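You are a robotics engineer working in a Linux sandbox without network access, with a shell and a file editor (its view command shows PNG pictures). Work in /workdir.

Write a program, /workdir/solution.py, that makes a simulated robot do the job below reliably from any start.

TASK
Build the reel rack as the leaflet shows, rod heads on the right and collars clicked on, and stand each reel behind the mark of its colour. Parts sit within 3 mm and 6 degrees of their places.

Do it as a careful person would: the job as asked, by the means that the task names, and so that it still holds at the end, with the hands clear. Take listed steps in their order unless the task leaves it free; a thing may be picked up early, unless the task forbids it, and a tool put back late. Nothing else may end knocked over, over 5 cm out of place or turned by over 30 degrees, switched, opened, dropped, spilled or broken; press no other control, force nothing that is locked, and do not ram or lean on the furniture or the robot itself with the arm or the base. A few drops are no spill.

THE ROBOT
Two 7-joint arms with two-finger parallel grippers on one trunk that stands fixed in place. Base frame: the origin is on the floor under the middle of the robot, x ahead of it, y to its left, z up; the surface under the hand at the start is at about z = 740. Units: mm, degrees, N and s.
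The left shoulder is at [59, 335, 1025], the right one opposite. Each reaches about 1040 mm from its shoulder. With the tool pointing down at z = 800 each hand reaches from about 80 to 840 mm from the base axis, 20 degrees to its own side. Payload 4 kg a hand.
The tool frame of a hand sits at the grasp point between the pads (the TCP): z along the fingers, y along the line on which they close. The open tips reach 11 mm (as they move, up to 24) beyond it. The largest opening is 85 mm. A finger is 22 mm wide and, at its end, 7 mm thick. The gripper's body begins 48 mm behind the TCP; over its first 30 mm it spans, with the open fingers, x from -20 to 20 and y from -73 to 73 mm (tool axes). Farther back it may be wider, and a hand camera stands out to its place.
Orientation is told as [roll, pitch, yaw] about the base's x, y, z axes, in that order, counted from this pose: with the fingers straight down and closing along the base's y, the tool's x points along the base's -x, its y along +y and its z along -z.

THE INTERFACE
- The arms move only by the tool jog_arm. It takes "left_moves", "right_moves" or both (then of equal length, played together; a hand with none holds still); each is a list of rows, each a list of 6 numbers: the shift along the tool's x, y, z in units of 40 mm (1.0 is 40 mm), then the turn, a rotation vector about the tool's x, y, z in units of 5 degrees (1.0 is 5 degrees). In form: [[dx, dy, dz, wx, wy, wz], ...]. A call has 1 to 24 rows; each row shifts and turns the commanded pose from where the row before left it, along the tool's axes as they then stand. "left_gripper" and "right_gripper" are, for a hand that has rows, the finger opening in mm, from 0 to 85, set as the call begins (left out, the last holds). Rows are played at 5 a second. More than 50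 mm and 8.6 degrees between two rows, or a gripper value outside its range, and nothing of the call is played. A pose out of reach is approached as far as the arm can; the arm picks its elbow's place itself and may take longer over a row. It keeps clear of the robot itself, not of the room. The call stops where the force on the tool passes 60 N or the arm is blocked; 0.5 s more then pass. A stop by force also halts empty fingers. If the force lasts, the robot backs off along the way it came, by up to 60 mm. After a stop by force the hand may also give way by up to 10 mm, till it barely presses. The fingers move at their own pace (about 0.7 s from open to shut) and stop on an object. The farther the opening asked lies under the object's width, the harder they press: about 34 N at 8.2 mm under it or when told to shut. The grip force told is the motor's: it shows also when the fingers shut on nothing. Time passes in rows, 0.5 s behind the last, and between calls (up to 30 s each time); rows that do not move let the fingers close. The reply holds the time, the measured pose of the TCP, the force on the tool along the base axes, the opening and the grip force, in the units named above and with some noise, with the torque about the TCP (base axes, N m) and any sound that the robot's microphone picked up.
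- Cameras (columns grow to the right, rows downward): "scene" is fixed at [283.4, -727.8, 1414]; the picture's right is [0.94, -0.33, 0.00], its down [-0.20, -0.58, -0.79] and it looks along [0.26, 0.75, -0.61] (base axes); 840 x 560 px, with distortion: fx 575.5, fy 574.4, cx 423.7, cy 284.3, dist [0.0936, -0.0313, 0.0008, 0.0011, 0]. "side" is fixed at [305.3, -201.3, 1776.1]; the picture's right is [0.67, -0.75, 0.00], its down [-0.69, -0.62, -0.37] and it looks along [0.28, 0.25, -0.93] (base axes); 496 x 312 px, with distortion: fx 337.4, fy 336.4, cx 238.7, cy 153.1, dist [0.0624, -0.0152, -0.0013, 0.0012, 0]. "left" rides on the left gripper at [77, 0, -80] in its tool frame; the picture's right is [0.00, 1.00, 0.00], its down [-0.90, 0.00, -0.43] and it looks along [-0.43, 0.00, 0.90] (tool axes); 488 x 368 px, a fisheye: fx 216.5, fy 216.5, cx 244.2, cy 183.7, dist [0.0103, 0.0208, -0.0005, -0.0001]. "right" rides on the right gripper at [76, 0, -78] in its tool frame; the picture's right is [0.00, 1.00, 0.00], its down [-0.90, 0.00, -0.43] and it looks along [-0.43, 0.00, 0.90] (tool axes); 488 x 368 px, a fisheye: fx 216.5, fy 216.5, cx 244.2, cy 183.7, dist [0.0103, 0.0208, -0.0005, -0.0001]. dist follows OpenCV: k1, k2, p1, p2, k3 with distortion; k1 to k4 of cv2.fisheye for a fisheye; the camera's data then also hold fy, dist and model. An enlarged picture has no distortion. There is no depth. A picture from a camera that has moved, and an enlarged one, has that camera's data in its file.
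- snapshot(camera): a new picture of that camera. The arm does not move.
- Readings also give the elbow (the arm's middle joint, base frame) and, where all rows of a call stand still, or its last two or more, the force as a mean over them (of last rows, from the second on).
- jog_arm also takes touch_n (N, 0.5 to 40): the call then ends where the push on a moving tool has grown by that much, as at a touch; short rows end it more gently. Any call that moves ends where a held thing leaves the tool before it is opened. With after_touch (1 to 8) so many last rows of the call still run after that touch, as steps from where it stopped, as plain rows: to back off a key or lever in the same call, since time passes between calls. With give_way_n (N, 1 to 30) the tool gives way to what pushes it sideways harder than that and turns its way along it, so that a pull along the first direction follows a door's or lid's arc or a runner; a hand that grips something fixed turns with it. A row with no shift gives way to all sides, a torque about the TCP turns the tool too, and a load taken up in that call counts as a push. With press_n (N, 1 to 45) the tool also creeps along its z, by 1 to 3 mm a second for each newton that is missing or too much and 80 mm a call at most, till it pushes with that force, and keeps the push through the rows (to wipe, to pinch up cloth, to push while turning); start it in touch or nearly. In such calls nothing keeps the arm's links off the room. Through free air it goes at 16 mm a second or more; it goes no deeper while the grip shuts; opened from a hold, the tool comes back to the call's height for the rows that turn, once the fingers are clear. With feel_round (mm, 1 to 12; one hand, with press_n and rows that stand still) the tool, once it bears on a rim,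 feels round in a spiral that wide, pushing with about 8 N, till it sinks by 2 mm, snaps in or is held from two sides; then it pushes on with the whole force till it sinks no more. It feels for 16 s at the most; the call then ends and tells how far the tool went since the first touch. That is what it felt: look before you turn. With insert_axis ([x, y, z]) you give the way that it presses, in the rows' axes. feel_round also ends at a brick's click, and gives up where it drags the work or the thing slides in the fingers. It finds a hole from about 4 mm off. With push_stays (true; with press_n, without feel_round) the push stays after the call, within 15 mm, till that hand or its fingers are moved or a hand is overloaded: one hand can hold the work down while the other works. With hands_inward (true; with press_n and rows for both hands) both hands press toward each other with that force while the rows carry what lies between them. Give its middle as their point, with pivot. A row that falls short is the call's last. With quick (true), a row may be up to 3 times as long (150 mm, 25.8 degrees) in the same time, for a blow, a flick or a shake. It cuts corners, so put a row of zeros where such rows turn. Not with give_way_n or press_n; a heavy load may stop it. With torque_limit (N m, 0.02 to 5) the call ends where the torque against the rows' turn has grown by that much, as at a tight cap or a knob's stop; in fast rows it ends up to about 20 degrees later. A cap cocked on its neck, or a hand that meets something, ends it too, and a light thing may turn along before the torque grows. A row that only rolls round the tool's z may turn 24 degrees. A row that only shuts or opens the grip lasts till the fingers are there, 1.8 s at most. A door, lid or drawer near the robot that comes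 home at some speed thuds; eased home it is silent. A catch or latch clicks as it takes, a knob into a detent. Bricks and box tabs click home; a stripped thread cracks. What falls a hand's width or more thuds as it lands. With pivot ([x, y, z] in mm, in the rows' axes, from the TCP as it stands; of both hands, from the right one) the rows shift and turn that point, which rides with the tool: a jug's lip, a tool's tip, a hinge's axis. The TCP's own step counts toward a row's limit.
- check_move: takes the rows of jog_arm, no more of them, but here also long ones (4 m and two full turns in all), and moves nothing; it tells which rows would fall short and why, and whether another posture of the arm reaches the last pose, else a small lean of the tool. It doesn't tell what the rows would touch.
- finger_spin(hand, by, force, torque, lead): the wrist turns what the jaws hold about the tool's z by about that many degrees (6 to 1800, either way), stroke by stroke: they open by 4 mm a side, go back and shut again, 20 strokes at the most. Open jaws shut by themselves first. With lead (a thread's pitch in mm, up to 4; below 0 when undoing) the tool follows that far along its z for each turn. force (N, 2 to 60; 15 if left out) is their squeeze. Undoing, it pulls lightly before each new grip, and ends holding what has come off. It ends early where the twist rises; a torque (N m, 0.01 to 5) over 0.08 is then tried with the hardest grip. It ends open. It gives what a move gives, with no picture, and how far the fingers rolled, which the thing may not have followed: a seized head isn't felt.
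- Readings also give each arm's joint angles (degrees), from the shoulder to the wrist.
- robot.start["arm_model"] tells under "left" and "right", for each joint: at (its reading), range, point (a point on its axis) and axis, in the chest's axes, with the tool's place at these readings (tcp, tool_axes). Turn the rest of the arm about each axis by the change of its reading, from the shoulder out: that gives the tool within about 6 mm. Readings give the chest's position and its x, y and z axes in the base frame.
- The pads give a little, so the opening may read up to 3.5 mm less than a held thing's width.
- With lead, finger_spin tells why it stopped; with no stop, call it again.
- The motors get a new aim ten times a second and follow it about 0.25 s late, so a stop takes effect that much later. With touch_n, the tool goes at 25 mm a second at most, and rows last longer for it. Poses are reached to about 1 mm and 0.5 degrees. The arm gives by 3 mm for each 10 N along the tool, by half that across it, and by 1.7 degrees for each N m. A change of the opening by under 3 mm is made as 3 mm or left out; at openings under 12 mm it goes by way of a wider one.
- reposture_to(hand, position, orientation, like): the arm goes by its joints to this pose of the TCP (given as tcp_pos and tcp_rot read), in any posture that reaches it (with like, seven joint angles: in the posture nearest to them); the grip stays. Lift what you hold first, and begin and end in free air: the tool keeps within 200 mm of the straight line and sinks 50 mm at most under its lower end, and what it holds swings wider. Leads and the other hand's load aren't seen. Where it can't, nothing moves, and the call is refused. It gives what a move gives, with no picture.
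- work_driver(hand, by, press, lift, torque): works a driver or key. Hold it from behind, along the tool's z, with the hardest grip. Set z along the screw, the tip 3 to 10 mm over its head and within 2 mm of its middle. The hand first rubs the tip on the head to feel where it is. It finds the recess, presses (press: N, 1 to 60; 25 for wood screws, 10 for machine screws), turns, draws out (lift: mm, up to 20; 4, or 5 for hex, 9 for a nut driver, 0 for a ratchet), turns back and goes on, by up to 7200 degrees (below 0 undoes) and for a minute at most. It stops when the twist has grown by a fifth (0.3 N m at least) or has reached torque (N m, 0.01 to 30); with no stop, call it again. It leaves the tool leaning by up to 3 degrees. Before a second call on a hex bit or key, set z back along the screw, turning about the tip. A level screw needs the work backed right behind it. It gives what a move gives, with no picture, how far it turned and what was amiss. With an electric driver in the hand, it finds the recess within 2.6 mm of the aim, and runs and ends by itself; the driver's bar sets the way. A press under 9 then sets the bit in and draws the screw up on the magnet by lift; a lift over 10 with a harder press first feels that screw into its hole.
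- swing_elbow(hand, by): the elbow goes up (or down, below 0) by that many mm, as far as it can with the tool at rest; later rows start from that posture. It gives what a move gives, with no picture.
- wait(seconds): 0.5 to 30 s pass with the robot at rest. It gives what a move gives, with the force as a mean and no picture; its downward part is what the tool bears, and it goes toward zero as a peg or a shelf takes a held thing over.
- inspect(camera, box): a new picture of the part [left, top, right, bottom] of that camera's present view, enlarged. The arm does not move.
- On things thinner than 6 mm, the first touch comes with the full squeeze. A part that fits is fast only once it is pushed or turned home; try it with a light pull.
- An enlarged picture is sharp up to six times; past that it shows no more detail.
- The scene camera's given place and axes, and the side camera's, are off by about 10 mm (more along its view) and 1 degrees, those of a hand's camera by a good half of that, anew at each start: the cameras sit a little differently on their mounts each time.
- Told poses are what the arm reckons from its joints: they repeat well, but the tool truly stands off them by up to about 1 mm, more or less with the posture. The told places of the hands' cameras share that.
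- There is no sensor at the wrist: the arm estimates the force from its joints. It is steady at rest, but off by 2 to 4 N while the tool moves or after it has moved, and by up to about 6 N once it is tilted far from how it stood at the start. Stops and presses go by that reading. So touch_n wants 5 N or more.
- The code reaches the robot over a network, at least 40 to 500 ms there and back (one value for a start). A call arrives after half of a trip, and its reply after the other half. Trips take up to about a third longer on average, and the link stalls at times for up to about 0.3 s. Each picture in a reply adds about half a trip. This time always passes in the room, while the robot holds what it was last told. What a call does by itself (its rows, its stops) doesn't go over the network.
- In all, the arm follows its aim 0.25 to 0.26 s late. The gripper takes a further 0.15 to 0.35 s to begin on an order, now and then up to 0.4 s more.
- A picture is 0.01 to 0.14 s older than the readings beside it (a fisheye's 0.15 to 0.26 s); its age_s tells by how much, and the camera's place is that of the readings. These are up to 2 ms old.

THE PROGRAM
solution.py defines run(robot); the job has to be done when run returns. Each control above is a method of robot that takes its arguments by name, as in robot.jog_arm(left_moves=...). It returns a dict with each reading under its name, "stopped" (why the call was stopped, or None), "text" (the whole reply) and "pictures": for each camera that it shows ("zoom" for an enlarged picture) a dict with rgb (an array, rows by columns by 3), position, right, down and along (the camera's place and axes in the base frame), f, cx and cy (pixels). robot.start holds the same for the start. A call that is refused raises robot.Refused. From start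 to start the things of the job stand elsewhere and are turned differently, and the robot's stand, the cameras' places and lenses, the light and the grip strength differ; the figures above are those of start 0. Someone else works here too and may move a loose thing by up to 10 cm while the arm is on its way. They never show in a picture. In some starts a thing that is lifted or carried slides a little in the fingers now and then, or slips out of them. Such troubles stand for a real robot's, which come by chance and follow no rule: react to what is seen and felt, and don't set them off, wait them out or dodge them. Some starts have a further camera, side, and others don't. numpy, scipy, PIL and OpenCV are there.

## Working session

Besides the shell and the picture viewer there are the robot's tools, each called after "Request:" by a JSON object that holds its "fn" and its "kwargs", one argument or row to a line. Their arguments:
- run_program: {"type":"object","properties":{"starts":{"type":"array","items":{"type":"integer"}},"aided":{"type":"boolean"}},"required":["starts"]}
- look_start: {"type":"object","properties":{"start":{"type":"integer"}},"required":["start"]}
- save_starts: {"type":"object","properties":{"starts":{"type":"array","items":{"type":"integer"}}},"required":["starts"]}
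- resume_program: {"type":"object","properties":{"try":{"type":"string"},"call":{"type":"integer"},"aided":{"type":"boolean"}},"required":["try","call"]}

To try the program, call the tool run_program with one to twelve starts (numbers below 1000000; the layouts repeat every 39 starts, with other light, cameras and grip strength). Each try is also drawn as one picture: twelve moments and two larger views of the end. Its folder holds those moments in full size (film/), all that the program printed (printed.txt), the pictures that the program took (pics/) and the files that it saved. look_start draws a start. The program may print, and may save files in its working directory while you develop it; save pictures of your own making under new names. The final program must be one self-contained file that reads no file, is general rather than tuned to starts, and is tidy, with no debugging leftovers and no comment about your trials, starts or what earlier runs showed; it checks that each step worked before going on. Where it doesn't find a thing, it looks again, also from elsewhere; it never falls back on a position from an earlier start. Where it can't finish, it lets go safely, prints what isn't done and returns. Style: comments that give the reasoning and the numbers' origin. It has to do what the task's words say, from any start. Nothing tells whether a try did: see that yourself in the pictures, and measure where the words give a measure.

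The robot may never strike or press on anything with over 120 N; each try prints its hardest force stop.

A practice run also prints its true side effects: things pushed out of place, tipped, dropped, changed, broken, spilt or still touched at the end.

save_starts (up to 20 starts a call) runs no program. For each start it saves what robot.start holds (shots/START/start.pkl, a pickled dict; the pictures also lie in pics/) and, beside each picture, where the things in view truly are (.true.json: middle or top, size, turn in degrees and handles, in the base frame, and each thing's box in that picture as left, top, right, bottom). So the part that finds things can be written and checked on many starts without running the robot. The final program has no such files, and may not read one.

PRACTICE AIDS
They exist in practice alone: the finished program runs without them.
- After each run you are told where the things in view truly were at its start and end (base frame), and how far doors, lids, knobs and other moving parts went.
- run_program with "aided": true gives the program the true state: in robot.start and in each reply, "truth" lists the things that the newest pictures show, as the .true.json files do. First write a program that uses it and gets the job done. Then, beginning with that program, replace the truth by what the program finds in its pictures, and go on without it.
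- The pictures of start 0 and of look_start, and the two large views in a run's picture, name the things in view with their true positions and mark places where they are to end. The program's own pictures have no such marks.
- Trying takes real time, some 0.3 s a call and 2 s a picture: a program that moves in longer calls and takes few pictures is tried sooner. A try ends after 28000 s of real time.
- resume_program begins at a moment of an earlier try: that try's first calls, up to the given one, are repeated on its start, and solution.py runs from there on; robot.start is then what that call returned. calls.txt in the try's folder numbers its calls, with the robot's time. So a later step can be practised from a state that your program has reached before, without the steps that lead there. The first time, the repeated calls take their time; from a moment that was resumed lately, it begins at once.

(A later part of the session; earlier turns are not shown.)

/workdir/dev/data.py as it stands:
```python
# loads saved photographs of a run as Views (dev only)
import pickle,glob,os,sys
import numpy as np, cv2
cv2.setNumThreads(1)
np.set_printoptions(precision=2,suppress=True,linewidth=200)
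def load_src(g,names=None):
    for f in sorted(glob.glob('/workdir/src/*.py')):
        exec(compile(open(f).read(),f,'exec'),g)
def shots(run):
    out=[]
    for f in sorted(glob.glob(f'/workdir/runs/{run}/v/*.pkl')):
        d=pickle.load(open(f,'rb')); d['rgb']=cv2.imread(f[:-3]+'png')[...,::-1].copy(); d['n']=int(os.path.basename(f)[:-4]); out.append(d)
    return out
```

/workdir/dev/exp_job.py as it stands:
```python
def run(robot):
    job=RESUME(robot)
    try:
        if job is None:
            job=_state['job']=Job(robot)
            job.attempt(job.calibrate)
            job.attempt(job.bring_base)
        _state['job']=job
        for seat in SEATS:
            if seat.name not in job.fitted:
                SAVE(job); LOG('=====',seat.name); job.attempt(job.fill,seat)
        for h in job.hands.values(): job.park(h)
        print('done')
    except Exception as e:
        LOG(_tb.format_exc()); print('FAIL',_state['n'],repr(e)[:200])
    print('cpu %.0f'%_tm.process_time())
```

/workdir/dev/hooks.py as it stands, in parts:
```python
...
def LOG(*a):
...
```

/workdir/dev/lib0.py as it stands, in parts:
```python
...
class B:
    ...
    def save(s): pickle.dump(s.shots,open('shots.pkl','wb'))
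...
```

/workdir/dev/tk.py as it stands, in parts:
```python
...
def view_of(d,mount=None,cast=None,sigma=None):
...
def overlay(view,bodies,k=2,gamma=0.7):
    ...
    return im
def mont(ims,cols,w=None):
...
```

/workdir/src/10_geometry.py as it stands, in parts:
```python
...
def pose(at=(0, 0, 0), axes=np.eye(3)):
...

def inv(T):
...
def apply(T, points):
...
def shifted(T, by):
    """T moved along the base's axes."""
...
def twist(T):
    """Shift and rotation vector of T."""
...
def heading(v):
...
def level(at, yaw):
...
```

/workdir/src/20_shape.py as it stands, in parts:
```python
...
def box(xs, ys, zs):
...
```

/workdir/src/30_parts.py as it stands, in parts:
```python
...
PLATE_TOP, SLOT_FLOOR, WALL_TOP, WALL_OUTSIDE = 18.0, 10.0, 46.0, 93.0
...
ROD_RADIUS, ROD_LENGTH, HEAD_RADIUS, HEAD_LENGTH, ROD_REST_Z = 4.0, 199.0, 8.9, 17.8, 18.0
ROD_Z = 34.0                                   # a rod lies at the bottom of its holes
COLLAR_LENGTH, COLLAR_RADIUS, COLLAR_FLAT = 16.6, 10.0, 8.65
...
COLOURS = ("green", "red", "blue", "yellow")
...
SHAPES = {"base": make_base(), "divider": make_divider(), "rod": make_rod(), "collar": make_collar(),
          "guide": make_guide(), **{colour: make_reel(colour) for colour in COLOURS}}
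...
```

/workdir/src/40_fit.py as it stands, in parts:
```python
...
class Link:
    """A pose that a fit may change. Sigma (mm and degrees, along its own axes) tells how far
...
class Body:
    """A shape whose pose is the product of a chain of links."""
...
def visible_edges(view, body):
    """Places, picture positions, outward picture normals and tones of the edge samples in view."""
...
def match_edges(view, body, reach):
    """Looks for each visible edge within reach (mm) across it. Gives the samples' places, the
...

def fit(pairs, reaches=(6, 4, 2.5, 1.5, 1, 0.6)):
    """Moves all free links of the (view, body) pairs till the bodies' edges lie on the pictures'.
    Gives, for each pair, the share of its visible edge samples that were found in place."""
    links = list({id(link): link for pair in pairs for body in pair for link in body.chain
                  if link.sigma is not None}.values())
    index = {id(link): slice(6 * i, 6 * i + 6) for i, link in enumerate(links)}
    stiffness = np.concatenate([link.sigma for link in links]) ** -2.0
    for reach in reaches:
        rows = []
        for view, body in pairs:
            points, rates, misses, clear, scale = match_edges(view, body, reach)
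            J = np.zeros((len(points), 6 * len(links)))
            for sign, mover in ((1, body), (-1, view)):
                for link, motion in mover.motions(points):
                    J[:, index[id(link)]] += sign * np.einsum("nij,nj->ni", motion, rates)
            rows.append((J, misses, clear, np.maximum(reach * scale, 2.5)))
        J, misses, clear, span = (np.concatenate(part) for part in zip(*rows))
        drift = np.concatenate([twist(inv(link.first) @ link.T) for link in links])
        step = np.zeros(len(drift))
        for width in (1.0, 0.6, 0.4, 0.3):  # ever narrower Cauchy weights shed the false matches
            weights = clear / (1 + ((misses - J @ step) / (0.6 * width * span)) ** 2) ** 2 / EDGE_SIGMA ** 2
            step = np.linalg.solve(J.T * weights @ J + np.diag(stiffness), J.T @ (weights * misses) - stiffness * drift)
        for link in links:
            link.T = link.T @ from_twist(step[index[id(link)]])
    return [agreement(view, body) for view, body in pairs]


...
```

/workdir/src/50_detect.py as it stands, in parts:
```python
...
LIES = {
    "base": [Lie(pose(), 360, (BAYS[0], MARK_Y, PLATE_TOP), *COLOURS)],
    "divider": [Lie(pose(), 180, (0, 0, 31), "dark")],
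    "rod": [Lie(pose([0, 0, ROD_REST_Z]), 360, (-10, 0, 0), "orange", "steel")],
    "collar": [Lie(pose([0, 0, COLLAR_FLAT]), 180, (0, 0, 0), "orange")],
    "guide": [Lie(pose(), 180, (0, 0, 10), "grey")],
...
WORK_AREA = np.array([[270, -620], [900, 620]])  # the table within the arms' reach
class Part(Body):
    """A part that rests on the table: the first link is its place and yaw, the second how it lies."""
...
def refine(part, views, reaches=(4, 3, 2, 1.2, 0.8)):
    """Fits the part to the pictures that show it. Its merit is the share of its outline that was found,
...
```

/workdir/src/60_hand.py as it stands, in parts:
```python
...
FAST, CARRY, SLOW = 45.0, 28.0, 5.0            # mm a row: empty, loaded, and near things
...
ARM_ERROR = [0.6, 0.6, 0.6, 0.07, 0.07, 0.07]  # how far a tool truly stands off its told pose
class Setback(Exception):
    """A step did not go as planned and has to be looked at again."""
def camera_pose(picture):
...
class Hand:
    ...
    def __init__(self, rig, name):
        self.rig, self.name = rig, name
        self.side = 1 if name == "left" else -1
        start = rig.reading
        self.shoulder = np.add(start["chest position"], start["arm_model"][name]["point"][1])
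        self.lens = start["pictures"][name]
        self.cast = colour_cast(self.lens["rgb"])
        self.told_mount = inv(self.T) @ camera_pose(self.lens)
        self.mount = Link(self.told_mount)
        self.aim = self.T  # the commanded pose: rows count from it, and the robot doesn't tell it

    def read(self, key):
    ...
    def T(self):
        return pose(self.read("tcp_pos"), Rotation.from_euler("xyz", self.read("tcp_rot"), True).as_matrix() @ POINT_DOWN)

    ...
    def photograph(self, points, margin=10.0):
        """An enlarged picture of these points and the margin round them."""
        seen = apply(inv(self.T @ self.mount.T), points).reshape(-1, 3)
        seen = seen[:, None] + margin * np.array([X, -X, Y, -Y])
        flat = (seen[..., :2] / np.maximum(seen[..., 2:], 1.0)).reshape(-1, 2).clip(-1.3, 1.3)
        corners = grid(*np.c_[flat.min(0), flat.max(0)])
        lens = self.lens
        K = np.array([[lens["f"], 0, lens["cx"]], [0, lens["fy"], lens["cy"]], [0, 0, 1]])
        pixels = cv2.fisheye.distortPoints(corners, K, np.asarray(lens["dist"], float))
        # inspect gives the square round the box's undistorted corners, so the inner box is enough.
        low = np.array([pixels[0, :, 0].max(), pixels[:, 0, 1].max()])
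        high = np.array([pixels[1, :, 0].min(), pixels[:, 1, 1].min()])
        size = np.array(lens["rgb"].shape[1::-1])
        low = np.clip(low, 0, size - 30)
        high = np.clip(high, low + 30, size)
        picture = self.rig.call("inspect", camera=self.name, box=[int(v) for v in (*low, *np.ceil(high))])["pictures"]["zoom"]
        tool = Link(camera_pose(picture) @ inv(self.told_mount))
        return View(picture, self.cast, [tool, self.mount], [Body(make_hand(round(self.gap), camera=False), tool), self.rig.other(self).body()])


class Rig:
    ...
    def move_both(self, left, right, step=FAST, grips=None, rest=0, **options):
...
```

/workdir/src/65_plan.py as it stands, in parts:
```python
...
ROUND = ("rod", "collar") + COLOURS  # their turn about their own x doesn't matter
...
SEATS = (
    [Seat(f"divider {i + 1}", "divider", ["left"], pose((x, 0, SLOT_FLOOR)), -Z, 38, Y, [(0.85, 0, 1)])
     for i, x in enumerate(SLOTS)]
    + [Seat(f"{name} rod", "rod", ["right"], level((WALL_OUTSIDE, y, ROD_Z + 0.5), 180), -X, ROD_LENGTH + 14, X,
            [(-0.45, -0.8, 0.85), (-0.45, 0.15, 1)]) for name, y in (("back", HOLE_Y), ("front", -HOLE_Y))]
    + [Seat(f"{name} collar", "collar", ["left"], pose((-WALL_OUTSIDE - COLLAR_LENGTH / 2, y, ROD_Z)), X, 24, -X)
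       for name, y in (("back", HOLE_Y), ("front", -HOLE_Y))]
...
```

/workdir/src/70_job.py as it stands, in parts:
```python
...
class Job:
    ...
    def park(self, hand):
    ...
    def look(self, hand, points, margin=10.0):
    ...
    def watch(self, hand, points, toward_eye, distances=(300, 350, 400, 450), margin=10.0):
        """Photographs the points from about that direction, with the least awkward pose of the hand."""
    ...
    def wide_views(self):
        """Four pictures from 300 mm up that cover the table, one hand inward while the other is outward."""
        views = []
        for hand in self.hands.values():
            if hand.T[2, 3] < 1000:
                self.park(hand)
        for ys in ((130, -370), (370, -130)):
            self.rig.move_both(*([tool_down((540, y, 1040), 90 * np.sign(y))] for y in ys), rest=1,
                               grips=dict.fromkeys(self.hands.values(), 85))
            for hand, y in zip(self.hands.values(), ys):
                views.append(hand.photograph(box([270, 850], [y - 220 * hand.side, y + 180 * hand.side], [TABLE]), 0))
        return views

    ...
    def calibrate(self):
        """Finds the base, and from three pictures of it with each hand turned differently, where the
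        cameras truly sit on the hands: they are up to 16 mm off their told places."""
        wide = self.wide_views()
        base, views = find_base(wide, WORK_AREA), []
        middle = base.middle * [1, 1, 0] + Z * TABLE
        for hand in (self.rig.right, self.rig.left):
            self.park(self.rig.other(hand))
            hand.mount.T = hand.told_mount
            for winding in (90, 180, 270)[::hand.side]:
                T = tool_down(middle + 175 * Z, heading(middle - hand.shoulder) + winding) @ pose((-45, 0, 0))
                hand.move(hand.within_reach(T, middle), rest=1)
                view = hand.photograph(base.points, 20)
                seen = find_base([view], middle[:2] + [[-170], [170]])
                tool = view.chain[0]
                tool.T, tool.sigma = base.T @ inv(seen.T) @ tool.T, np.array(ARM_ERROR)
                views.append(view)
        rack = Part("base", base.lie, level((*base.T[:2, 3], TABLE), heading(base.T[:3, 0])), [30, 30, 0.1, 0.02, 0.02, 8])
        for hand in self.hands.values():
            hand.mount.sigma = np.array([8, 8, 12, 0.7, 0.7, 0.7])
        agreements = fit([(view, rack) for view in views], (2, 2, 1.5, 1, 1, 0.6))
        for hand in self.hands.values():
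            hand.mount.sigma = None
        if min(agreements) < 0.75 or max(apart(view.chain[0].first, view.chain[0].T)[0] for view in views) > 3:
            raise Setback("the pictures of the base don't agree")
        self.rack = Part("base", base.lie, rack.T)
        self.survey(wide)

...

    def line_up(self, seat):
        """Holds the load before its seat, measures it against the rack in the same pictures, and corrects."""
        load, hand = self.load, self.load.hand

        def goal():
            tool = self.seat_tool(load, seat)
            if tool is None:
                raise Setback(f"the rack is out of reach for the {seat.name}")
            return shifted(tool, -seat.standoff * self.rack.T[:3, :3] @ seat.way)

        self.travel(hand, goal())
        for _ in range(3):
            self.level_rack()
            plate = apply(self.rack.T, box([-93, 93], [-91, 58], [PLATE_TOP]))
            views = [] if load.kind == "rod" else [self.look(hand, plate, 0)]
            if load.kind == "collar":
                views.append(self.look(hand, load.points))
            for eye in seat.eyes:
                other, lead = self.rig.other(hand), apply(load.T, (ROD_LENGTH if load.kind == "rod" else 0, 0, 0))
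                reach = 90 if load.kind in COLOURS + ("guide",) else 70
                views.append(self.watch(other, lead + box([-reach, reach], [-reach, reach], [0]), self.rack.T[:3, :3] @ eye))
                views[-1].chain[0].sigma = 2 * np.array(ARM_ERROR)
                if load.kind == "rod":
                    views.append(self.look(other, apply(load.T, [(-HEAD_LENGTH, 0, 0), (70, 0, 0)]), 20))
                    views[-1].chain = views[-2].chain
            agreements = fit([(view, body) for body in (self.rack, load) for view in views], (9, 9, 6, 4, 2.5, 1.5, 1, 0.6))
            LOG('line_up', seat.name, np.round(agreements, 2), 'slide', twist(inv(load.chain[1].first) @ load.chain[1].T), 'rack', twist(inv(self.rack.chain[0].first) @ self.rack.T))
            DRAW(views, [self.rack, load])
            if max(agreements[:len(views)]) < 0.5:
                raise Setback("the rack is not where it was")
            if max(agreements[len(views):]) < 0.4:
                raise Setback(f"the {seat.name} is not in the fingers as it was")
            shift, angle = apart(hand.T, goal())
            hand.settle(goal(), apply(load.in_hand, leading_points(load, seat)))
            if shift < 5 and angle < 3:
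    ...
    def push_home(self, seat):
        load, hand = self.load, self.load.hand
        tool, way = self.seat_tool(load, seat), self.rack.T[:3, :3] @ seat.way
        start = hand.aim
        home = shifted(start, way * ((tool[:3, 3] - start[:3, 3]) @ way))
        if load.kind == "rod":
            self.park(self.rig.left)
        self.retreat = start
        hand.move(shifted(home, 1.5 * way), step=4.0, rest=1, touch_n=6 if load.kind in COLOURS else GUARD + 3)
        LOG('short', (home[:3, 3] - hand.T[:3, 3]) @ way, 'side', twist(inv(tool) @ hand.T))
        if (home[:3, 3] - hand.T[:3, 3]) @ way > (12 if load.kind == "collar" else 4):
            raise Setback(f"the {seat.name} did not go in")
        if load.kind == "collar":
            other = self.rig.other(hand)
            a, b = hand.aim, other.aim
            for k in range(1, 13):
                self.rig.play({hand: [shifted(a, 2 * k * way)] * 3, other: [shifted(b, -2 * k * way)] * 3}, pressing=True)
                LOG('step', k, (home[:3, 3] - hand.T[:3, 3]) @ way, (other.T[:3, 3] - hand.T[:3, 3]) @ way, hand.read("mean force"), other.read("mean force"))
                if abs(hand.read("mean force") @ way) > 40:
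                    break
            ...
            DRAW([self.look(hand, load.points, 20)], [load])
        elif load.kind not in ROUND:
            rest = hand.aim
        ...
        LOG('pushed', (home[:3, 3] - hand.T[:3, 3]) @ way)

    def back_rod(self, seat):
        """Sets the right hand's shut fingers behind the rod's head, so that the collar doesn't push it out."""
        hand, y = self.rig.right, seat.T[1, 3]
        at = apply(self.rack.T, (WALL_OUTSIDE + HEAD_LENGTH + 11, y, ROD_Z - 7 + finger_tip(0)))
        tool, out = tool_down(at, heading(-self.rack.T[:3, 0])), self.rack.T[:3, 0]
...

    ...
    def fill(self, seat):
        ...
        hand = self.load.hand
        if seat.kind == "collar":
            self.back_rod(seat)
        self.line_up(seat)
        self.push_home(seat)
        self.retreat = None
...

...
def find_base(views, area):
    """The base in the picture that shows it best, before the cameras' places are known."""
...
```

```bash
cd /workdir && cat > dev/dbg5.py <<'E'
from tk import *
for run in ['010_start5','010_start0','009_start4','008_start1']:
    S=shots(run); cal=[d for d in S if d['tag'].startswith(('run/calibrate','attempt/calibrate')) or d['tag'].split('/')[-2]=='calibrate']
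    later=[d for d in S if d['n']>cal[-1]['n']]
    mounts={h:Link([d for d in later if d['hand']==h][0]['mount']) for h in('left','right')}
    vs=[view_of(d,mounts[d['hand']],sigma=[2,2,2,.07,.07,.07]) for d in cal]
    b=find_base(vs[:1],WORK_AREA); rack=Part('base',b.lie,level((*b.T[:2,3],740),heading(b.T[:3,0])),[30,30,.1,.02,.02,8])
    for m in mounts.values(): m.sigma=np.array([8,8,12,.7,.7,.7])
    print(run,np.round(fit([(v,rack) for v in vs],(4,2,2,1.5,1,.6)),2),rack.middle,[t['centre'] for t in cal[0]['truth'] if 'base' in t['name']])
    for v in vs: print('  ',v.d['hand'],apply(v.chain[0].T@inv(v.chain[0].first),rack.middle)-rack.middle)
    print('  mount change',[twist(inv(m.first)@m.T) for m in mounts.values()])
    for d in later:
        if 'confirm' in d['tag'] or 'find_again' in d['tag'] and d['n']<40 or 'watch' in d['tag']:
            c=[t for t in d['truth'] if 'base' in t['name']]
            if not c or c[0]['centre'][0]>410: continue
            v=view_of(d); r=Part('base',b.lie,level(np.array(c[0]['centre'])*[1,1,0]+[16.5,0,740],c[0]['yaw']))
            v.screens+=[Body(SHAPES['divider'],r.chain[0],Link(s.T)) for s in SEATS[:5] if any(abs(t['centre'][1]-(r.T@s.T)[1,3])<5 for t in d['truth'] if 'divider' in t['name'])]
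            refine(r,[v])
            if r.merit>.7: print('     ',d['n'],d['hand'][0],d['tag'][:8],r.middle-c[0]['centre'],end='')
    print()
E
cd dev; python3 dbg5.py 2>&1 | sed -E 's/ +/ /g' | cut -c1-900
```

```text
010_start5 [1. 1. 1. 1. 1. 1.] [ 474.66 -104.05 764.5 ] [[475.0, -104.0, 763.0]]
 right [-0.15 -0.96 -0.01]
 right [-0. -0.67 -0.01]
 right [ 0.52 -0.97 0.01]
 left [-0.41 1.1 0.09]
 left [ 0.05 0.37 -0.07]
 left [-0.04 1.06 -0.03]
 mount change [array([-0.06, 0.04, 0.01, 0.01, 0.01, 0.01]), array([-0.01, 0.02, -0.01, 0. , 0.01, 0. ])]
 59 l confirm/ [-0.7 -0.73 1.91] 80 l confirm/ [-0.74 -0.79 1.64] 92 r watch/lo [0.28 1.17 1.16] 104 l confirm/ [-0.3 -0.75 1.56] 128 l confirm/ [-0.12 -0.73 1.74]
010_start0 [1. 1. 1. 1. 1. 1.] [460.96 -58.21 764.5 ] [[461.0, -59.0, 763.0]]
 right [-0.26 0.18 -0.02]
 right [-0.06 0.27 0.04]
 right [-0.53 0.11 -0.02]
 left [ 0.35 -0.02 -0.11]
 left [ 0.27 -0.05 0.07]
 left [ 0.29 -0.28 0.05]
 mount change [array([ 0.01, 0.04, 0.01, 0.01, -0. , -0. ]), array([-0.06, -0.05, -0.02, -0.01, 0.01, 0. ])]
 56 l confirm/ [-0.46 0.2 1.82] 80 l confirm/ [-0.5 0.06 1.75] 92 r watch/lo [0.24 0.11 1.24] 104 l confirm/ [-0.34 0.28 1.64] 128 l confirm/ [-0.48 0.47 1.66]
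009_start4 [1. 1. 1. 1. 1. 1.] [512.36 116.52 764.5 ] [[512.0, 116.0, 763.0]]
 right [-0.55 -0.48 0.06]
 right [-0.28 -0.64 0.02]
 right [ 0.09 -0.76 -0.08]
 left [ 0.1 0.82 -0.12]
 left [0.18 0.28 0.08]
 left [0.38 0.64 0.04]
 mount change [array([-0.04, 0.03, 0.01, 0.01, 0. , 0.01]), array([-0.01, -0.03, -0. , -0. , -0. , 0. ])]
 34 l find_aga [-0.82 -0.38 1.83] 56 l confirm/ [-0.79 -0.49 1.82] 80 l confirm/ [-0.58 -0.24 1.7 ] 93 r watch/lo [0.82 1.55 1.28] 105 l confirm/ [-0.55 -0.25 1.66] 130 l confirm/ [-0.2 -0.26 1.78]
008_start1 [1. 1. 1. 1. 1. 1.] [562.91 -96.32 764.5 ] [[564.0, -96.0, 763.0]]
 right [-0.02 -0.7 0.38]
 right [ 0.07 -0.52 -0.2 ]
 right [ 0.51 -0.63 -0.19]
 left [-0.72 0.52 -0.75]
 left [0.17 0.83 0.32]
 left [0.11 0.35 0.44]
 mount change [array([-0.07, 0. , 0.01, -0. , 0.01, 0.01]), array([ 0.04, -0.06, -0.02, -0.02, -0.01, 0. ])]
 35 r find_aga [0.02 0.99 1.29] 60 l confirm/ [ 0.16 -1.18 1.59] 84 l confirm/ [-0.04 -1.2 1.55] 96 r watch/lo [-1.17 0.54 1.32] 107 l confirm/ [-0.36 -1.19 1.51] 128 l confirm/ [-0.27 -0.95 1.71]
```

```bash
cd /workdir && cat > dev/dbg4.py <<'E'
from tk import *
S={d['n']:d for d in shots('012_start5')}
ims=[]
for ns in [(232,233),(283,284),(252,)]:
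    vs=[view_of(S[n]) for n in ns]; d=S[ns[0]]
    rack=Part('base',LIES['base'][0],level((421.3,-100.5,740),-90),[2,2,.3,.05,.05,1])
    fitted=[Body(SHAPES[s.kind],rack.chain[0],Link(s.T)) for s in SEATS if s.name in d['fitted']]
    load=Body(SHAPES['collar'],Link(d['load'][2],[5,1,5,1,1,1]))
    for v in vs: v.screens+=[rack,load]+fitted
    a=fit([(v,rack) for v in vs],(3,2.5,1.5,1,.6)); print(a,twist(inv(rack.chain[0].first)@rack.T),[len(visible_edges(v,rack)[0]) for v in vs])
    ims+=[overlay(v,[rack,load]+fitted[5:]) for v in vs]
ims.append(Image.fromarray(S[258]['rgb']))
mont(ims,3,440).save('/workdir/tmp/m.png')
E
cd dev; python3 dbg4.py
```

```text
[np.float64(0.6285714285714286), np.float64(0.25)] [-0.05 -0.03 -0.01 -0.   -0.    0.61] [35, 6]
[np.float64(0.5882352941176471), np.float64(0.08333333333333333)] [ 1.23  0.86  0.05 -0.    0.    0.  ] [17, 5]
[np.float64(0.75)] [ 1.38 -0.   -0.02 -0.    0.   -0.23] [12]
```

View /workdir/tmp/m.png

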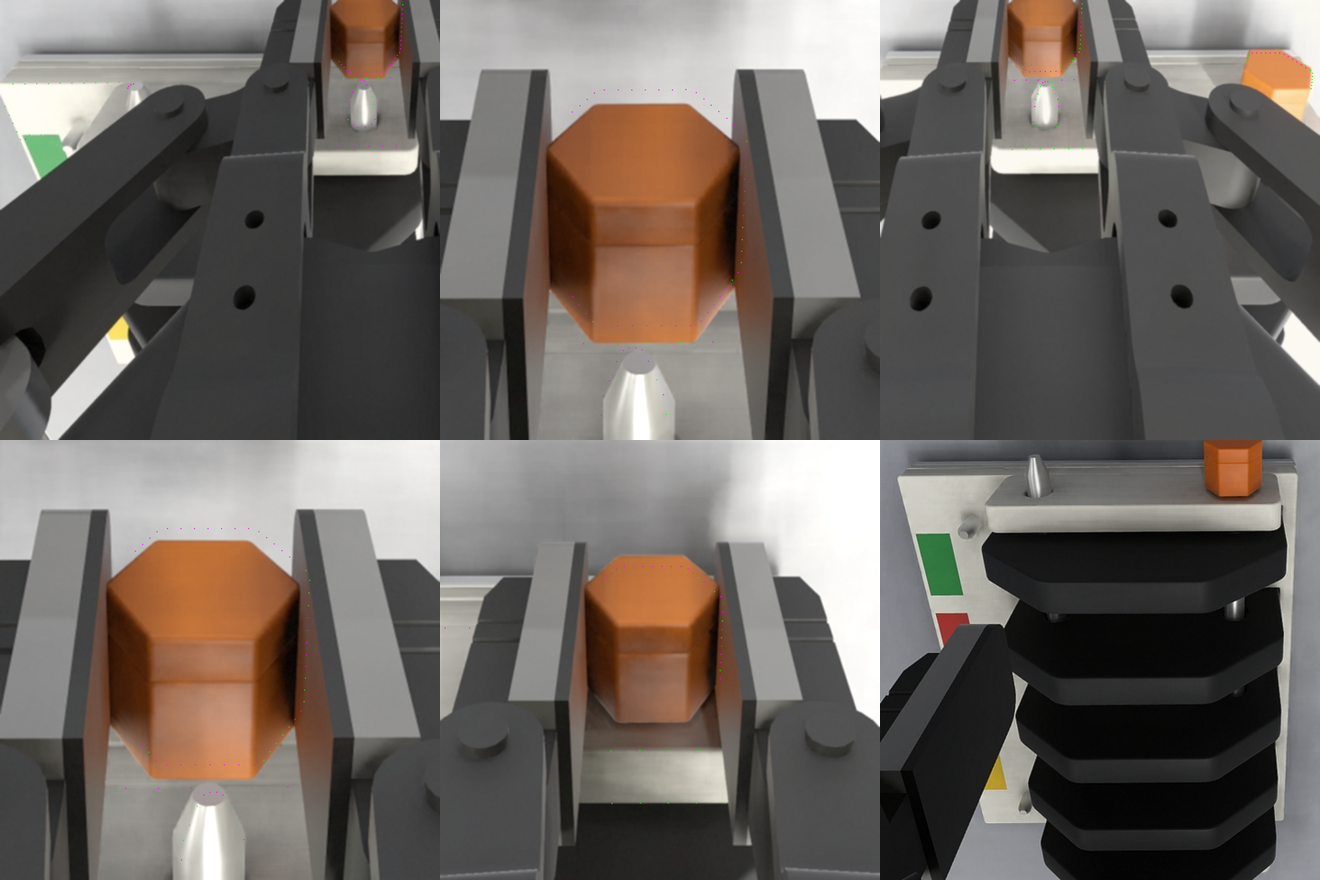

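```bash
cd /workdir && python3 - <<'E'
p='src/30_parts.py'; s=open(p).read()
s=s.replace("ROD_Z = 34.0 ","ROD_Z = 33.5 ")
open(p,'w').write(s)
p='src/65_plan.py'; s=open(p).read()
s=s.replace("ROD_Z + 0.5","ROD_Z + 1").replace("ROD_Z)), X, 24, -X)","ROD_Z)), X, 24, -X,\n            [(0.7, 0, 1)])")
open(p,'w').write(s)
p='src/60_hand.py'; s=open(p).read()
s=s.replace("        start = rig.reading\n","        self.offset = np.zeros(3)  # how far the tool truly stands off its told place\n        start = rig.reading\n")
s=s.replace('''        return pose(self.read("tcp_pos"), Rotation''','''        return pose(self.read("tcp_pos") + self.offset, Rotation''')
s=s.replace("tool = Link(camera_pose(picture) @ inv(self.told_mount))","tool = Link(shifted(camera_pose(picture) @ inv(self.told_mount), self.offset))")
open(p,'w').write(s)
p='src/70_job.py'; s=open(p).read()
s=s.replace('''        self.rack = Part("base", base.lie, rack.T)
''','''        for hand in self.hands.values():
            tools = [view.chain[0] for view in views if view.chain[1] is hand.mount]
            error = np.mean([apply(tool.T @ inv(tool.first), middle) - middle for tool in tools], 0)
            hand.offset, hand.aim = hand.offset + error, shifted(hand.aim, error)
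            LOG('offset', hand.name, hand.offset)
        self.rack = Part("base", base.lie, rack.T)
''')
s=s.replace('''        if seat.kind == "collar":
            self.back_rod(seat)
        self.line_up(seat)
''','''        self.line_up(seat)
''')
a=s.index("            plate = apply("); b=s.index("            LOG('line_up'")
s=s[:a]+'''            plate = apply(self.rack.T, box([-93, 93], [-91, 58], [PLATE_TOP]))
            views = [] if load.kind == "rod" else [self.look(hand, load.points) if load.kind == "collar" else self.look(hand, plate, 0)]
            for eye in seat.eyes:
                other, lead = self.rig.other(hand), apply(load.T, (ROD_LENGTH if load.kind == "rod" else 0, 0, 0))
                reach = 90 if load.kind in COLOURS + ("guide",) else 70
                points = plate if load.kind == "collar" else lead + box([-reach, reach], [-reach, reach], [0])
                views.append(self.watch(other, points, self.rack.T[:3, :3] @ eye))
                views[-1].chain[0].sigma = np.array(ARM_ERROR) * (1 if load.kind == "collar" else 2)
                if load.kind == "rod":
                    views.append(self.look(other, apply(load.T, [(-HEAD_LENGTH, 0, 0), (70, 0, 0)]), 20))
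                    views[-1].chain = views[-2].chain
            fit([(view, self.rack) for view in views], (4, 2.5, 1.5))
            agreements = fit([(view, body) for body in (self.rack, load) for view in views], (9, 9, 6, 4, 2.5, 1.5, 1, 0.6), {self.rack: 1.5})
'''+s[b:]
a=s.index('''        if load.kind == "collar":
            other = self.rig.other(hand)
            a, b'''); b=s.index("        elif load.kind not in ROUND:")
s=s[:a]+'''        if load.kind == "collar":
            self.click_on(way)
'''+s[b:]
s=s.replace('''        if load.kind == "rod":
            self.park(self.rig.left)
''','''        if load.kind == "rod":
            self.park(self.rig.left)
        if load.kind == "collar":
            self.back_rod(seat)
''')
s=s.replace('''    def back_rod(''','''    def click_on(self, way):
        """Squeezes the collar and the rod together between both hands. It snaps at about 26 N, and the arms give
        by 6 mm for each 10 N."""
        left, right = self.rig.left, self.rig.right
        slack = {left: left.aim, right: right.aim}
        for depth in range(12, 33, 4):
            self.rig.move_both([shifted(slack[left], depth * way)], [shifted(slack[right], -depth * way)], 2.0, rest=2, pressing=True)
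            snapped = "snap" in self.rig.reading["text"]
            LOG('squeeze', depth, left.read("force"), right.read("force"), snapped, [k for k in self.rig.reading if not k.startswith(('left', 'right'))])
            if snapped or abs(left.read("force") @ way) > 38:
                break
        self.rig.move_both([slack[left]], [slack[right]], SLOW, rest=1, pressing=True)
        if not snapped:
            raise Setback("the collar did not click")

    def back_rod(''')
s=s.replace("WALL_OUTSIDE + HEAD_LENGTH + 11, y","WALL_OUTSIDE + HEAD_LENGTH + 11.5, y")
s=s.replace("    def line_up(self, seat):","    def line_up(self, seat):")
open(p,'w').write(s)
p='src/40_fit.py'; s=open(p).read()
s=s.replace("def fit(pairs, reaches=(6, 4, 2.5, 1.5, 1, 0.6)):","def fit(pairs, reaches=(6, 4, 2.5, 1.5, 1, 0.6), limits=None):")
s=s.replace('''        for view, body in pairs:
            points, rates, misses, clear, scale = match_edges(view, body, reach)
''','''        for view, body in pairs:
            within = min(reach, (limits or {}).get(body, reach))
            points, rates, misses, clear, scale = match_edges(view, body, within)
''').replace("rows.append((J, misses, clear, np.maximum(reach * scale, 2.5)))","rows.append((J, misses, clear, np.maximum(within * scale, 2.5)))")
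open(p,'w').write(s)
E
dev/build.sh dev/exp_job.py
```

```text
1554 solution.py
```

Request:
{"fn": "run_program", "kwargs": {
  "starts": [0,2,3,4,5,6],
  "aided": true
}}

```text
start 0: the program ran to its end; ended at 249 s after 113 calls; force stops 0; side effects: none; picture: runs/013_start0/film.png
truly, at the start (base frame, mm): reel rack base middle [461.0, -59.0, 763.0], turned 34.0 degrees; black divider middle [560.0, 359.0, 771.0], turned -59.0 degrees; black divider middle [401.0, 211.0, 771.0], turned -76.0 degrees; black divider middle [396.0, 125.0, 771.0], turned -70.0 degrees; black divider middle [535.0, 210.0, 771.0], turned -117.0 degrees; black divider middle [546.0, 101.0, 771.0], turned -68.0 degrees; steel rod middle [538.0, -313.0, 758.0], turned 24.0 degrees; steel rod middle [583.0, -291.0, 758.0], turned 24.0 degrees; grey tape guide middle [640.0, -14.0, 750.0], turned -79.0 degrees; blue reel middle [695.0, 312.0, 793.0], turned 42.0 degrees; yellow reel middle [700.0, 261.0, 793.0], turned 42.0 degrees; red reel middle [705.0, 211.0, 793.0], turned 42.0 degrees; green reel middle [710.0, 160.0, 793.0], turned 42.0 degrees; orange collar middle [703.0, 92.0, 749.0], turned 94.0 degrees; orange collar middle [723.0, 31.0, 749.0], turned 61.0 degrees; blue servo middle [507.0, 437.0, 757.0], turned -93.0 degrees
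truly, at the end (base frame, mm): reel rack base middle [402.0, -100.0, 763.0], turned -90.0 degrees; black divider middle [560.0, 359.0, 771.0], turned -59.0 degrees; black divider middle [401.0, 211.0, 771.0], turned -76.0 degrees; black divider middle [419.0, -63.0, 781.0], turned -90.0 degrees; black divider middle [510.0, 148.0, 771.0], turned -111.0 degrees; black divider middle [419.0, -27.0, 781.0], turned -90.0 degrees; steel rod middle [538.0, -313.0, 758.0], turned 24.0 degrees; steel rod middle [583.0, -291.0, 758.0], turned 24.0 degrees; grey tape guide middle [640.0, -14.0, 750.0], turned -79.0 degrees; blue reel middle [695.0, 312.0, 793.0], turned 42.0 degrees; yellow reel middle [700.0, 261.0, 793.0], turned 42.0 degrees; red reel middle [705.0, 211.0, 793.0], turned 42.0 degrees; green reel middle [710.0, 160.0, 793.0], turned 42.0 degrees; orange collar middle [703.0, 92.0, 749.0], turned 94.0 degrees; orange collar middle [723.0, 31.0, 749.0], turned 61.0 degrees; blue servo middle [507.0, 437.0, 757.0], turned -93.0 degrees
setback: stopped in row 3 (left hand): the held thing left the tool; the commanded pose is now the measured one
setback: stopped in row 10 (left hand): the held thing left the tool; the commanded pose is now the measured one
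FAIL 113 AttributeError("'Body' object has no attribute 'kind'")
cpu 50

start 2: the program ran to its end; ended at 835 s after 399 calls; force stops 0; side effects: none; picture: runs/013_start2/film.png
truly, at the start (base frame, mm): reel rack base middle [461.0, -56.0, 763.0], turned 77.0 degrees; black divider middle [496.0, 322.0, 771.0], turned -82.0 degrees; black divider middle [514.0, 282.0, 771.0], turned -87.0 degrees; black divider middle [525.0, 243.0, 771.0], turned -91.0 degrees; black divider middle [534.0, 213.0, 771.0], turned -91.0 degrees; black divider middle [426.0, 120.0, 771.0], turned -80.0 degrees; steel rod middle [609.0, -295.0, 758.0], turned -26.0 degrees; steel rod middle [655.0, -315.0, 758.0], turned -26.0 degrees; grey tape guide middle [655.0, -64.0, 750.0], turned 66.0 degrees; blue reel middle [664.0, 279.0, 793.0], turned 48.0 degrees; yellow reel middle [674.0, 229.0, 793.0], turned 48.0 degrees; red reel middle [684.0, 180.0, 793.0], turned 48.0 degrees; green reel middle [694.0, 130.0, 793.0], turned 48.0 degrees; orange collar middle [672.0, 44.0, 749.0], turned 62.0 degrees; orange collar middle [633.0, 61.0, 749.0], turned 82.0 degrees; blue servo middle [507.0, 437.0, 757.0], turned -93.0 degrees
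truly, at the end (base frame, mm): reel rack base middle [403.0, -99.0, 763.0], turned -90.0 degrees; black divider middle [420.0, -172.0, 781.0], turned -90.0 degrees; black divider middle [420.0, -135.0, 781.0], turned -90.0 degrees; black divider middle [420.0, -99.0, 781.0], turned -90.0 degrees; black divider middle [419.0, -62.0, 781.0], turned -90.0 degrees; black divider middle [419.0, -26.0, 781.0], turned -90.0 degrees; steel rod middle [454.0, -101.0, 773.0], turned -180.0 degrees; steel rod middle [386.0, -102.0, 773.0], turned 0.0 degrees; grey tape guide middle [354.0, -99.0, 768.0], turned -90.0 degrees; blue reel middle [420.0, -117.0, 817.0], turned 124.0 degrees; yellow reel middle [517.0, 27.0, 791.0], turned 6.0 degrees; red reel middle [419.0, -80.0, 816.0], turned 141.0 degrees; green reel middle [419.0, -43.0, 816.0], turned -21.0 degrees; orange collar middle [453.0, 4.0, 773.0], turned 1.0 degrees; orange collar middle [385.0, 3.0, 773.0], turned -180.0 degrees; blue servo middle [507.0, 437.0, 757.0], turned -93.0 degrees
setback: stopped in row 18 (left hand): the held thing left the tool; the commanded pose is now the measured one
FAIL 399 AttributeError("'Body' object has no attribute 'kind'")
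cpu 47

start 3: the program ran to its end; ended at 487 s after 247 calls; force stops 0; side effects: none; picture: runs/013_start3/film.png
truly, at the start (base frame, mm): reel rack base middle [461.0, -25.0, 763.0], turned 147.0 degrees; black divider middle [541.0, 364.0, 771.0], turned -96.0 degrees; black divider middle [467.0, 274.0, 771.0], turned -92.0 degrees; black divider middle [536.0, 234.0, 771.0], turned -89.0 degrees; black divider middle [407.0, 143.0, 771.0], turned -127.0 degrees; black divider middle [564.0, 121.0, 771.0], turned -81.0 degrees; steel rod middle [626.0, -294.0, 758.0], turned 0.0 degrees; steel rod middle [676.0, -292.0, 758.0], turned 0.0 degrees; grey tape guide middle [637.0, -28.0, 750.0], turned -93.0 degrees; blue reel middle [688.0, 337.0, 793.0], turned 41.0 degrees; yellow reel middle [693.0, 287.0, 793.0], turned 41.0 degrees; red reel middle [697.0, 236.0, 793.0], turned 41.0 degrees; green reel middle [701.0, 186.0, 793.0], turned 41.0 degrees; orange collar middle [701.0, 124.0, 749.0], turned 81.0 degrees; orange collar middle [678.0, -49.0, 749.0], turned 103.0 degrees; rod rest middle [651.0, -294.0, 750.0], turned -88.0 degrees
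truly, at the end (base frame, mm): reel rack base middle [402.0, -98.0, 763.0], turned -90.0 degrees; black divider middle [418.0, -171.0, 781.0], turned -90.0 degrees; black divider middle [418.0, -135.0, 781.0], turned -90.0 degrees; black divider middle [418.0, -98.0, 781.0], turned -91.0 degrees; black divider middle [418.0, -61.0, 781.0], turned -91.0 degrees; black divider middle [419.0, -25.0, 781.0], turned -91.0 degrees; steel rod middle [385.0, -100.0, 773.0], turned -1.0 degrees; steel rod middle [452.0, -101.0, 773.0], turned 180.0 degrees; grey tape guide middle [637.0, -28.0, 750.0], turned -93.0 degrees; blue reel middle [688.0, 337.0, 793.0], turned 41.0 degrees; yellow reel middle [693.0, 287.0, 793.0], turned 41.0 degrees; red reel middle [697.0, 236.0, 793.0], turned 41.0 degrees; green reel middle [701.0, 186.0, 793.0], turned 41.0 degrees; orange collar middle [701.0, 124.0, 749.0], turned 81.0 degrees; orange collar middle [453.0, 4.0, 773.0], turned 179.0 degrees; blue servo middle [507.0, 437.0, 757.0], turned -93.0 degrees
setback: there is no good grasp on the collar
FAIL 247 AttributeError("'Body' object has no attribute 'kind'")
cpu 36

start 4: the program ran to its end; ended at 558 s after 281 calls; force stops 0; side effects: none; picture: runs/013_start4/film.png
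truly, at the start (base frame, mm): reel rack base middle [512.0, 116.0, 763.0], turned -76.0 degrees; black divider middle [557.0, 432.0, 771.0], turned -90.0 degrees; black divider middle [490.0, 389.0, 771.0], turned -76.0 degrees; black divider middle [542.0, 334.0, 771.0], turned -86.0 degrees; black divider middle [451.0, 301.0, 771.0], turned -88.0 degrees; black divider middle [540.0, 270.0, 771.0], turned -88.0 degrees; steel rod middle [605.0, -137.0, 758.0], turned 33.0 degrees; steel rod middle [646.0, -108.0, 758.0], turned 33.0 degrees; grey tape guide middle [669.0, 102.0, 750.0], turned -101.0 degrees; blue reel middle [720.0, 426.0, 793.0], turned 30.0 degrees; yellow reel middle [714.0, 376.0, 793.0], turned 30.0 degrees; red reel middle [709.0, 325.0, 793.0], turned 30.0 degrees; green reel middle [703.0, 275.0, 793.0], turned 30.0 degrees; orange collar middle [730.0, 142.0, 749.0], turned 83.0 degrees; orange collar middle [752.0, -16.0, 749.0], turned 56.0 degrees; blue servo middle [507.0, 537.0, 757.0], turned -93.0 degrees
truly, at the end (base frame, mm): reel rack base middle [405.0, -96.0, 763.0], turned -90.0 degrees; black divider middle [422.0, -169.0, 781.0], turned -90.0 degrees; black divider middle [421.0, -133.0, 781.0], turned -90.0 degrees; black divider middle [421.0, -96.0, 781.0], turned -90.0 degrees; black divider middle [421.0, -59.0, 781.0], turned -90.0 degrees; black divider middle [421.0, -22.0, 781.0], turned -90.0 degrees; steel rod middle [387.0, -98.0, 773.0], turned -180.0 degrees; steel rod middle [455.0, -98.0, 773.0], turned 0.0 degrees; grey tape guide middle [669.0, 102.0, 750.0], turned -101.0 degrees; blue reel middle [720.0, 426.0, 793.0], turned 30.0 degrees; yellow reel middle [714.0, 376.0, 793.0], turned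 30.0 degrees; red reel middle [709.0, 325.0, 793.0], turned 30.0 degrees; green reel middle [703.0, 275.0, 793.0], turned 30.0 degrees; orange collar middle [698.0, 100.0, 749.0], turned 89.0 degrees; orange collar middle [455.0, 7.0, 773.0], turned 171.0 degrees; rod rest middle [626.0, -123.0, 750.0], turned -55.0 degrees
setback: the divider 5 did not go in
setback: the divider 5 did not go in
setback: the collar has moved
FAIL 281 AttributeError("'Body' object has no attribute 'kind'")
cpu 37

start 5: the program ran to its end; ended at 836 s after 424 calls; force stops 0; side effects: none; picture: runs/013_start5/film.png
truly, at the start (base frame, mm): reel rack base middle [475.0, -104.0, 763.0], turned -108.0 degrees; black divider middle [517.0, 282.0, 771.0], turned -80.0 degrees; black divider middle [576.0, 237.0, 771.0], turned -86.0 degrees; black divider middle [453.0, 64.0, 771.0], turned -62.0 degrees; black divider middle [476.0, 163.0, 771.0], turned -115.0 degrees; black divider middle [594.0, 41.0, 771.0], turned -80.0 degrees; steel rod middle [697.0, -305.0, 758.0], turned -4.0 degrees; steel rod middle [747.0, -307.0, 758.0], turned -4.0 degrees; grey tape guide middle [626.0, -127.0, 750.0], turned 85.0 degrees; blue reel middle [744.0, 287.0, 793.0], turned 25.0 degrees; yellow reel middle [734.0, 237.0, 793.0], turned 25.0 degrees; red reel middle [724.0, 187.0, 793.0], turned 25.0 degrees; green reel middle [715.0, 137.0, 793.0], turned 25.0 degrees; orange collar middle [781.0, 18.0, 749.0], turned 79.0 degrees; orange collar middle [728.0, 50.0, 749.0], turned 41.0 degrees; blue servo middle [561.0, 555.0, 757.0], turned -86.0 degrees
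truly, at the end (base frame, mm): reel rack base middle [405.0, -97.0, 763.0], turned -90.0 degrees; black divider middle [422.0, -170.0, 781.0], turned -90.0 degrees; black divider middle [421.0, -133.0, 781.0], turned -90.0 degrees; black divider middle [421.0, -60.0, 781.0], turned -90.0 degrees; black divider middle [421.0, -97.0, 781.0], turned -90.0 degrees; black divider middle [421.0, -24.0, 781.0], turned -90.0 degrees; steel rod middle [456.0, -99.0, 773.0], turned 0.0 degrees; steel rod middle [387.0, -99.0, 773.0], turned 0.0 degrees; grey tape guide middle [355.0, -97.0, 768.0], turned -90.0 degrees; blue reel middle [422.0, -115.0, 816.0], turned -180.0 degrees; yellow reel middle [422.0, -151.0, 816.0], turned 179.0 degrees; red reel middle [422.0, -79.0, 816.0], turned -180.0 degrees; green reel middle [422.0, -42.0, 816.0], turned -180.0 degrees; orange collar middle [456.0, 6.0, 773.0], turned 0.0 degrees; orange collar middle [387.0, 6.0, 773.0], turned 0.0 degrees; blue servo middle [560.0, 443.0, 757.0], turned -81.0 degrees
setback: the base has moved
done
cpu 63

start 6: the program ran to its end; ended at 702 s after 361 calls; force stops 0; side effects: rack base is still touched; rack rod1 is still touched; rack collar1 is still touched; picture: runs/013_start6/film.png
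truly, at the start (base frame, mm): reel rack base middle [439.0, -51.0, 763.0], turned -25.0 degrees; black divider middle [499.0, 305.0, 771.0], turned -75.0 degrees; black divider middle [490.0, 242.0, 771.0], turned -95.0 degrees; black divider middle [472.0, 190.0, 771.0], turned -89.0 degrees; black divider middle [485.0, 155.0, 771.0], turned -87.0 degrees; black divider middle [493.0, 83.0, 771.0], turned -96.0 degrees; steel rod middle [538.0, -370.0, 758.0], turned -12.0 degrees; steel rod middle [588.0, -379.0, 758.0], turned -12.0 degrees; grey tape guide middle [605.0, -54.0, 750.0], turned -83.0 degrees; blue reel middle [662.0, 292.0, 793.0], turned 38.0 degrees; yellow reel middle [663.0, 241.0, 793.0], turned 38.0 degrees; red reel middle [665.0, 190.0, 793.0], turned 38.0 degrees; green reel middle [667.0, 139.0, 793.0], turned 38.0 degrees; orange collar middle [675.0, -116.0, 749.0], turned 107.0 degrees; orange collar middle [603.0, 63.0, 749.0], turned 48.0 degrees; blue servo middle [507.0, 387.0, 757.0], turned -93.0 degrees
truly, at the end (base frame, mm): reel rack base middle [405.0, -92.0, 763.0], turned -92.0 degrees; black divider middle [419.0, -167.0, 781.0], turned -92.0 degrees; black divider middle [420.0, -130.0, 781.0], turned -92.0 degrees; black divider middle [421.0, -93.0, 781.0], turned -92.0 degrees; black divider middle [423.0, -56.0, 781.0], turned -92.0 degrees; black divider middle [424.0, -20.0, 781.0], turned -92.0 degrees; steel rod middle [455.0, -97.0, 773.0], turned 178.0 degrees; steel rod middle [387.0, -94.0, 774.0], turned -4.0 degrees; grey tape guide middle [605.0, -54.0, 750.0], turned -83.0 degrees; blue reel middle [662.0, 292.0, 793.0], turned 38.0 degrees; yellow reel middle [663.0, 241.0, 793.0], turned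 38.0 degrees; red reel middle [665.0, 190.0, 793.0], turned 38.0 degrees; green reel middle [667.0, 139.0, 793.0], turned 38.0 degrees; orange collar middle [458.0, 8.0, 773.0], turned 178.0 degrees; orange collar middle [390.0, 14.0, 775.0], turned -128.0 degrees; rod rest middle [563.0, -375.0, 750.0], turned -100.0 degrees
setback: the front rod did not go in
setback: stopped in row 2 (left hand): the arm was blocked (arm near the other arm); the commanded pose is now the measured one
setback: stopped in row 1 (left hand): the arm was blocked (arm near the other arm); the commanded pose is now the measured one
setback: stopped in row 2 (left hand): the arm was blocked (arm near the other arm); the commanded pose is now the measured one
FAIL 361 Setback('too many setbacks')
cpu 43
```

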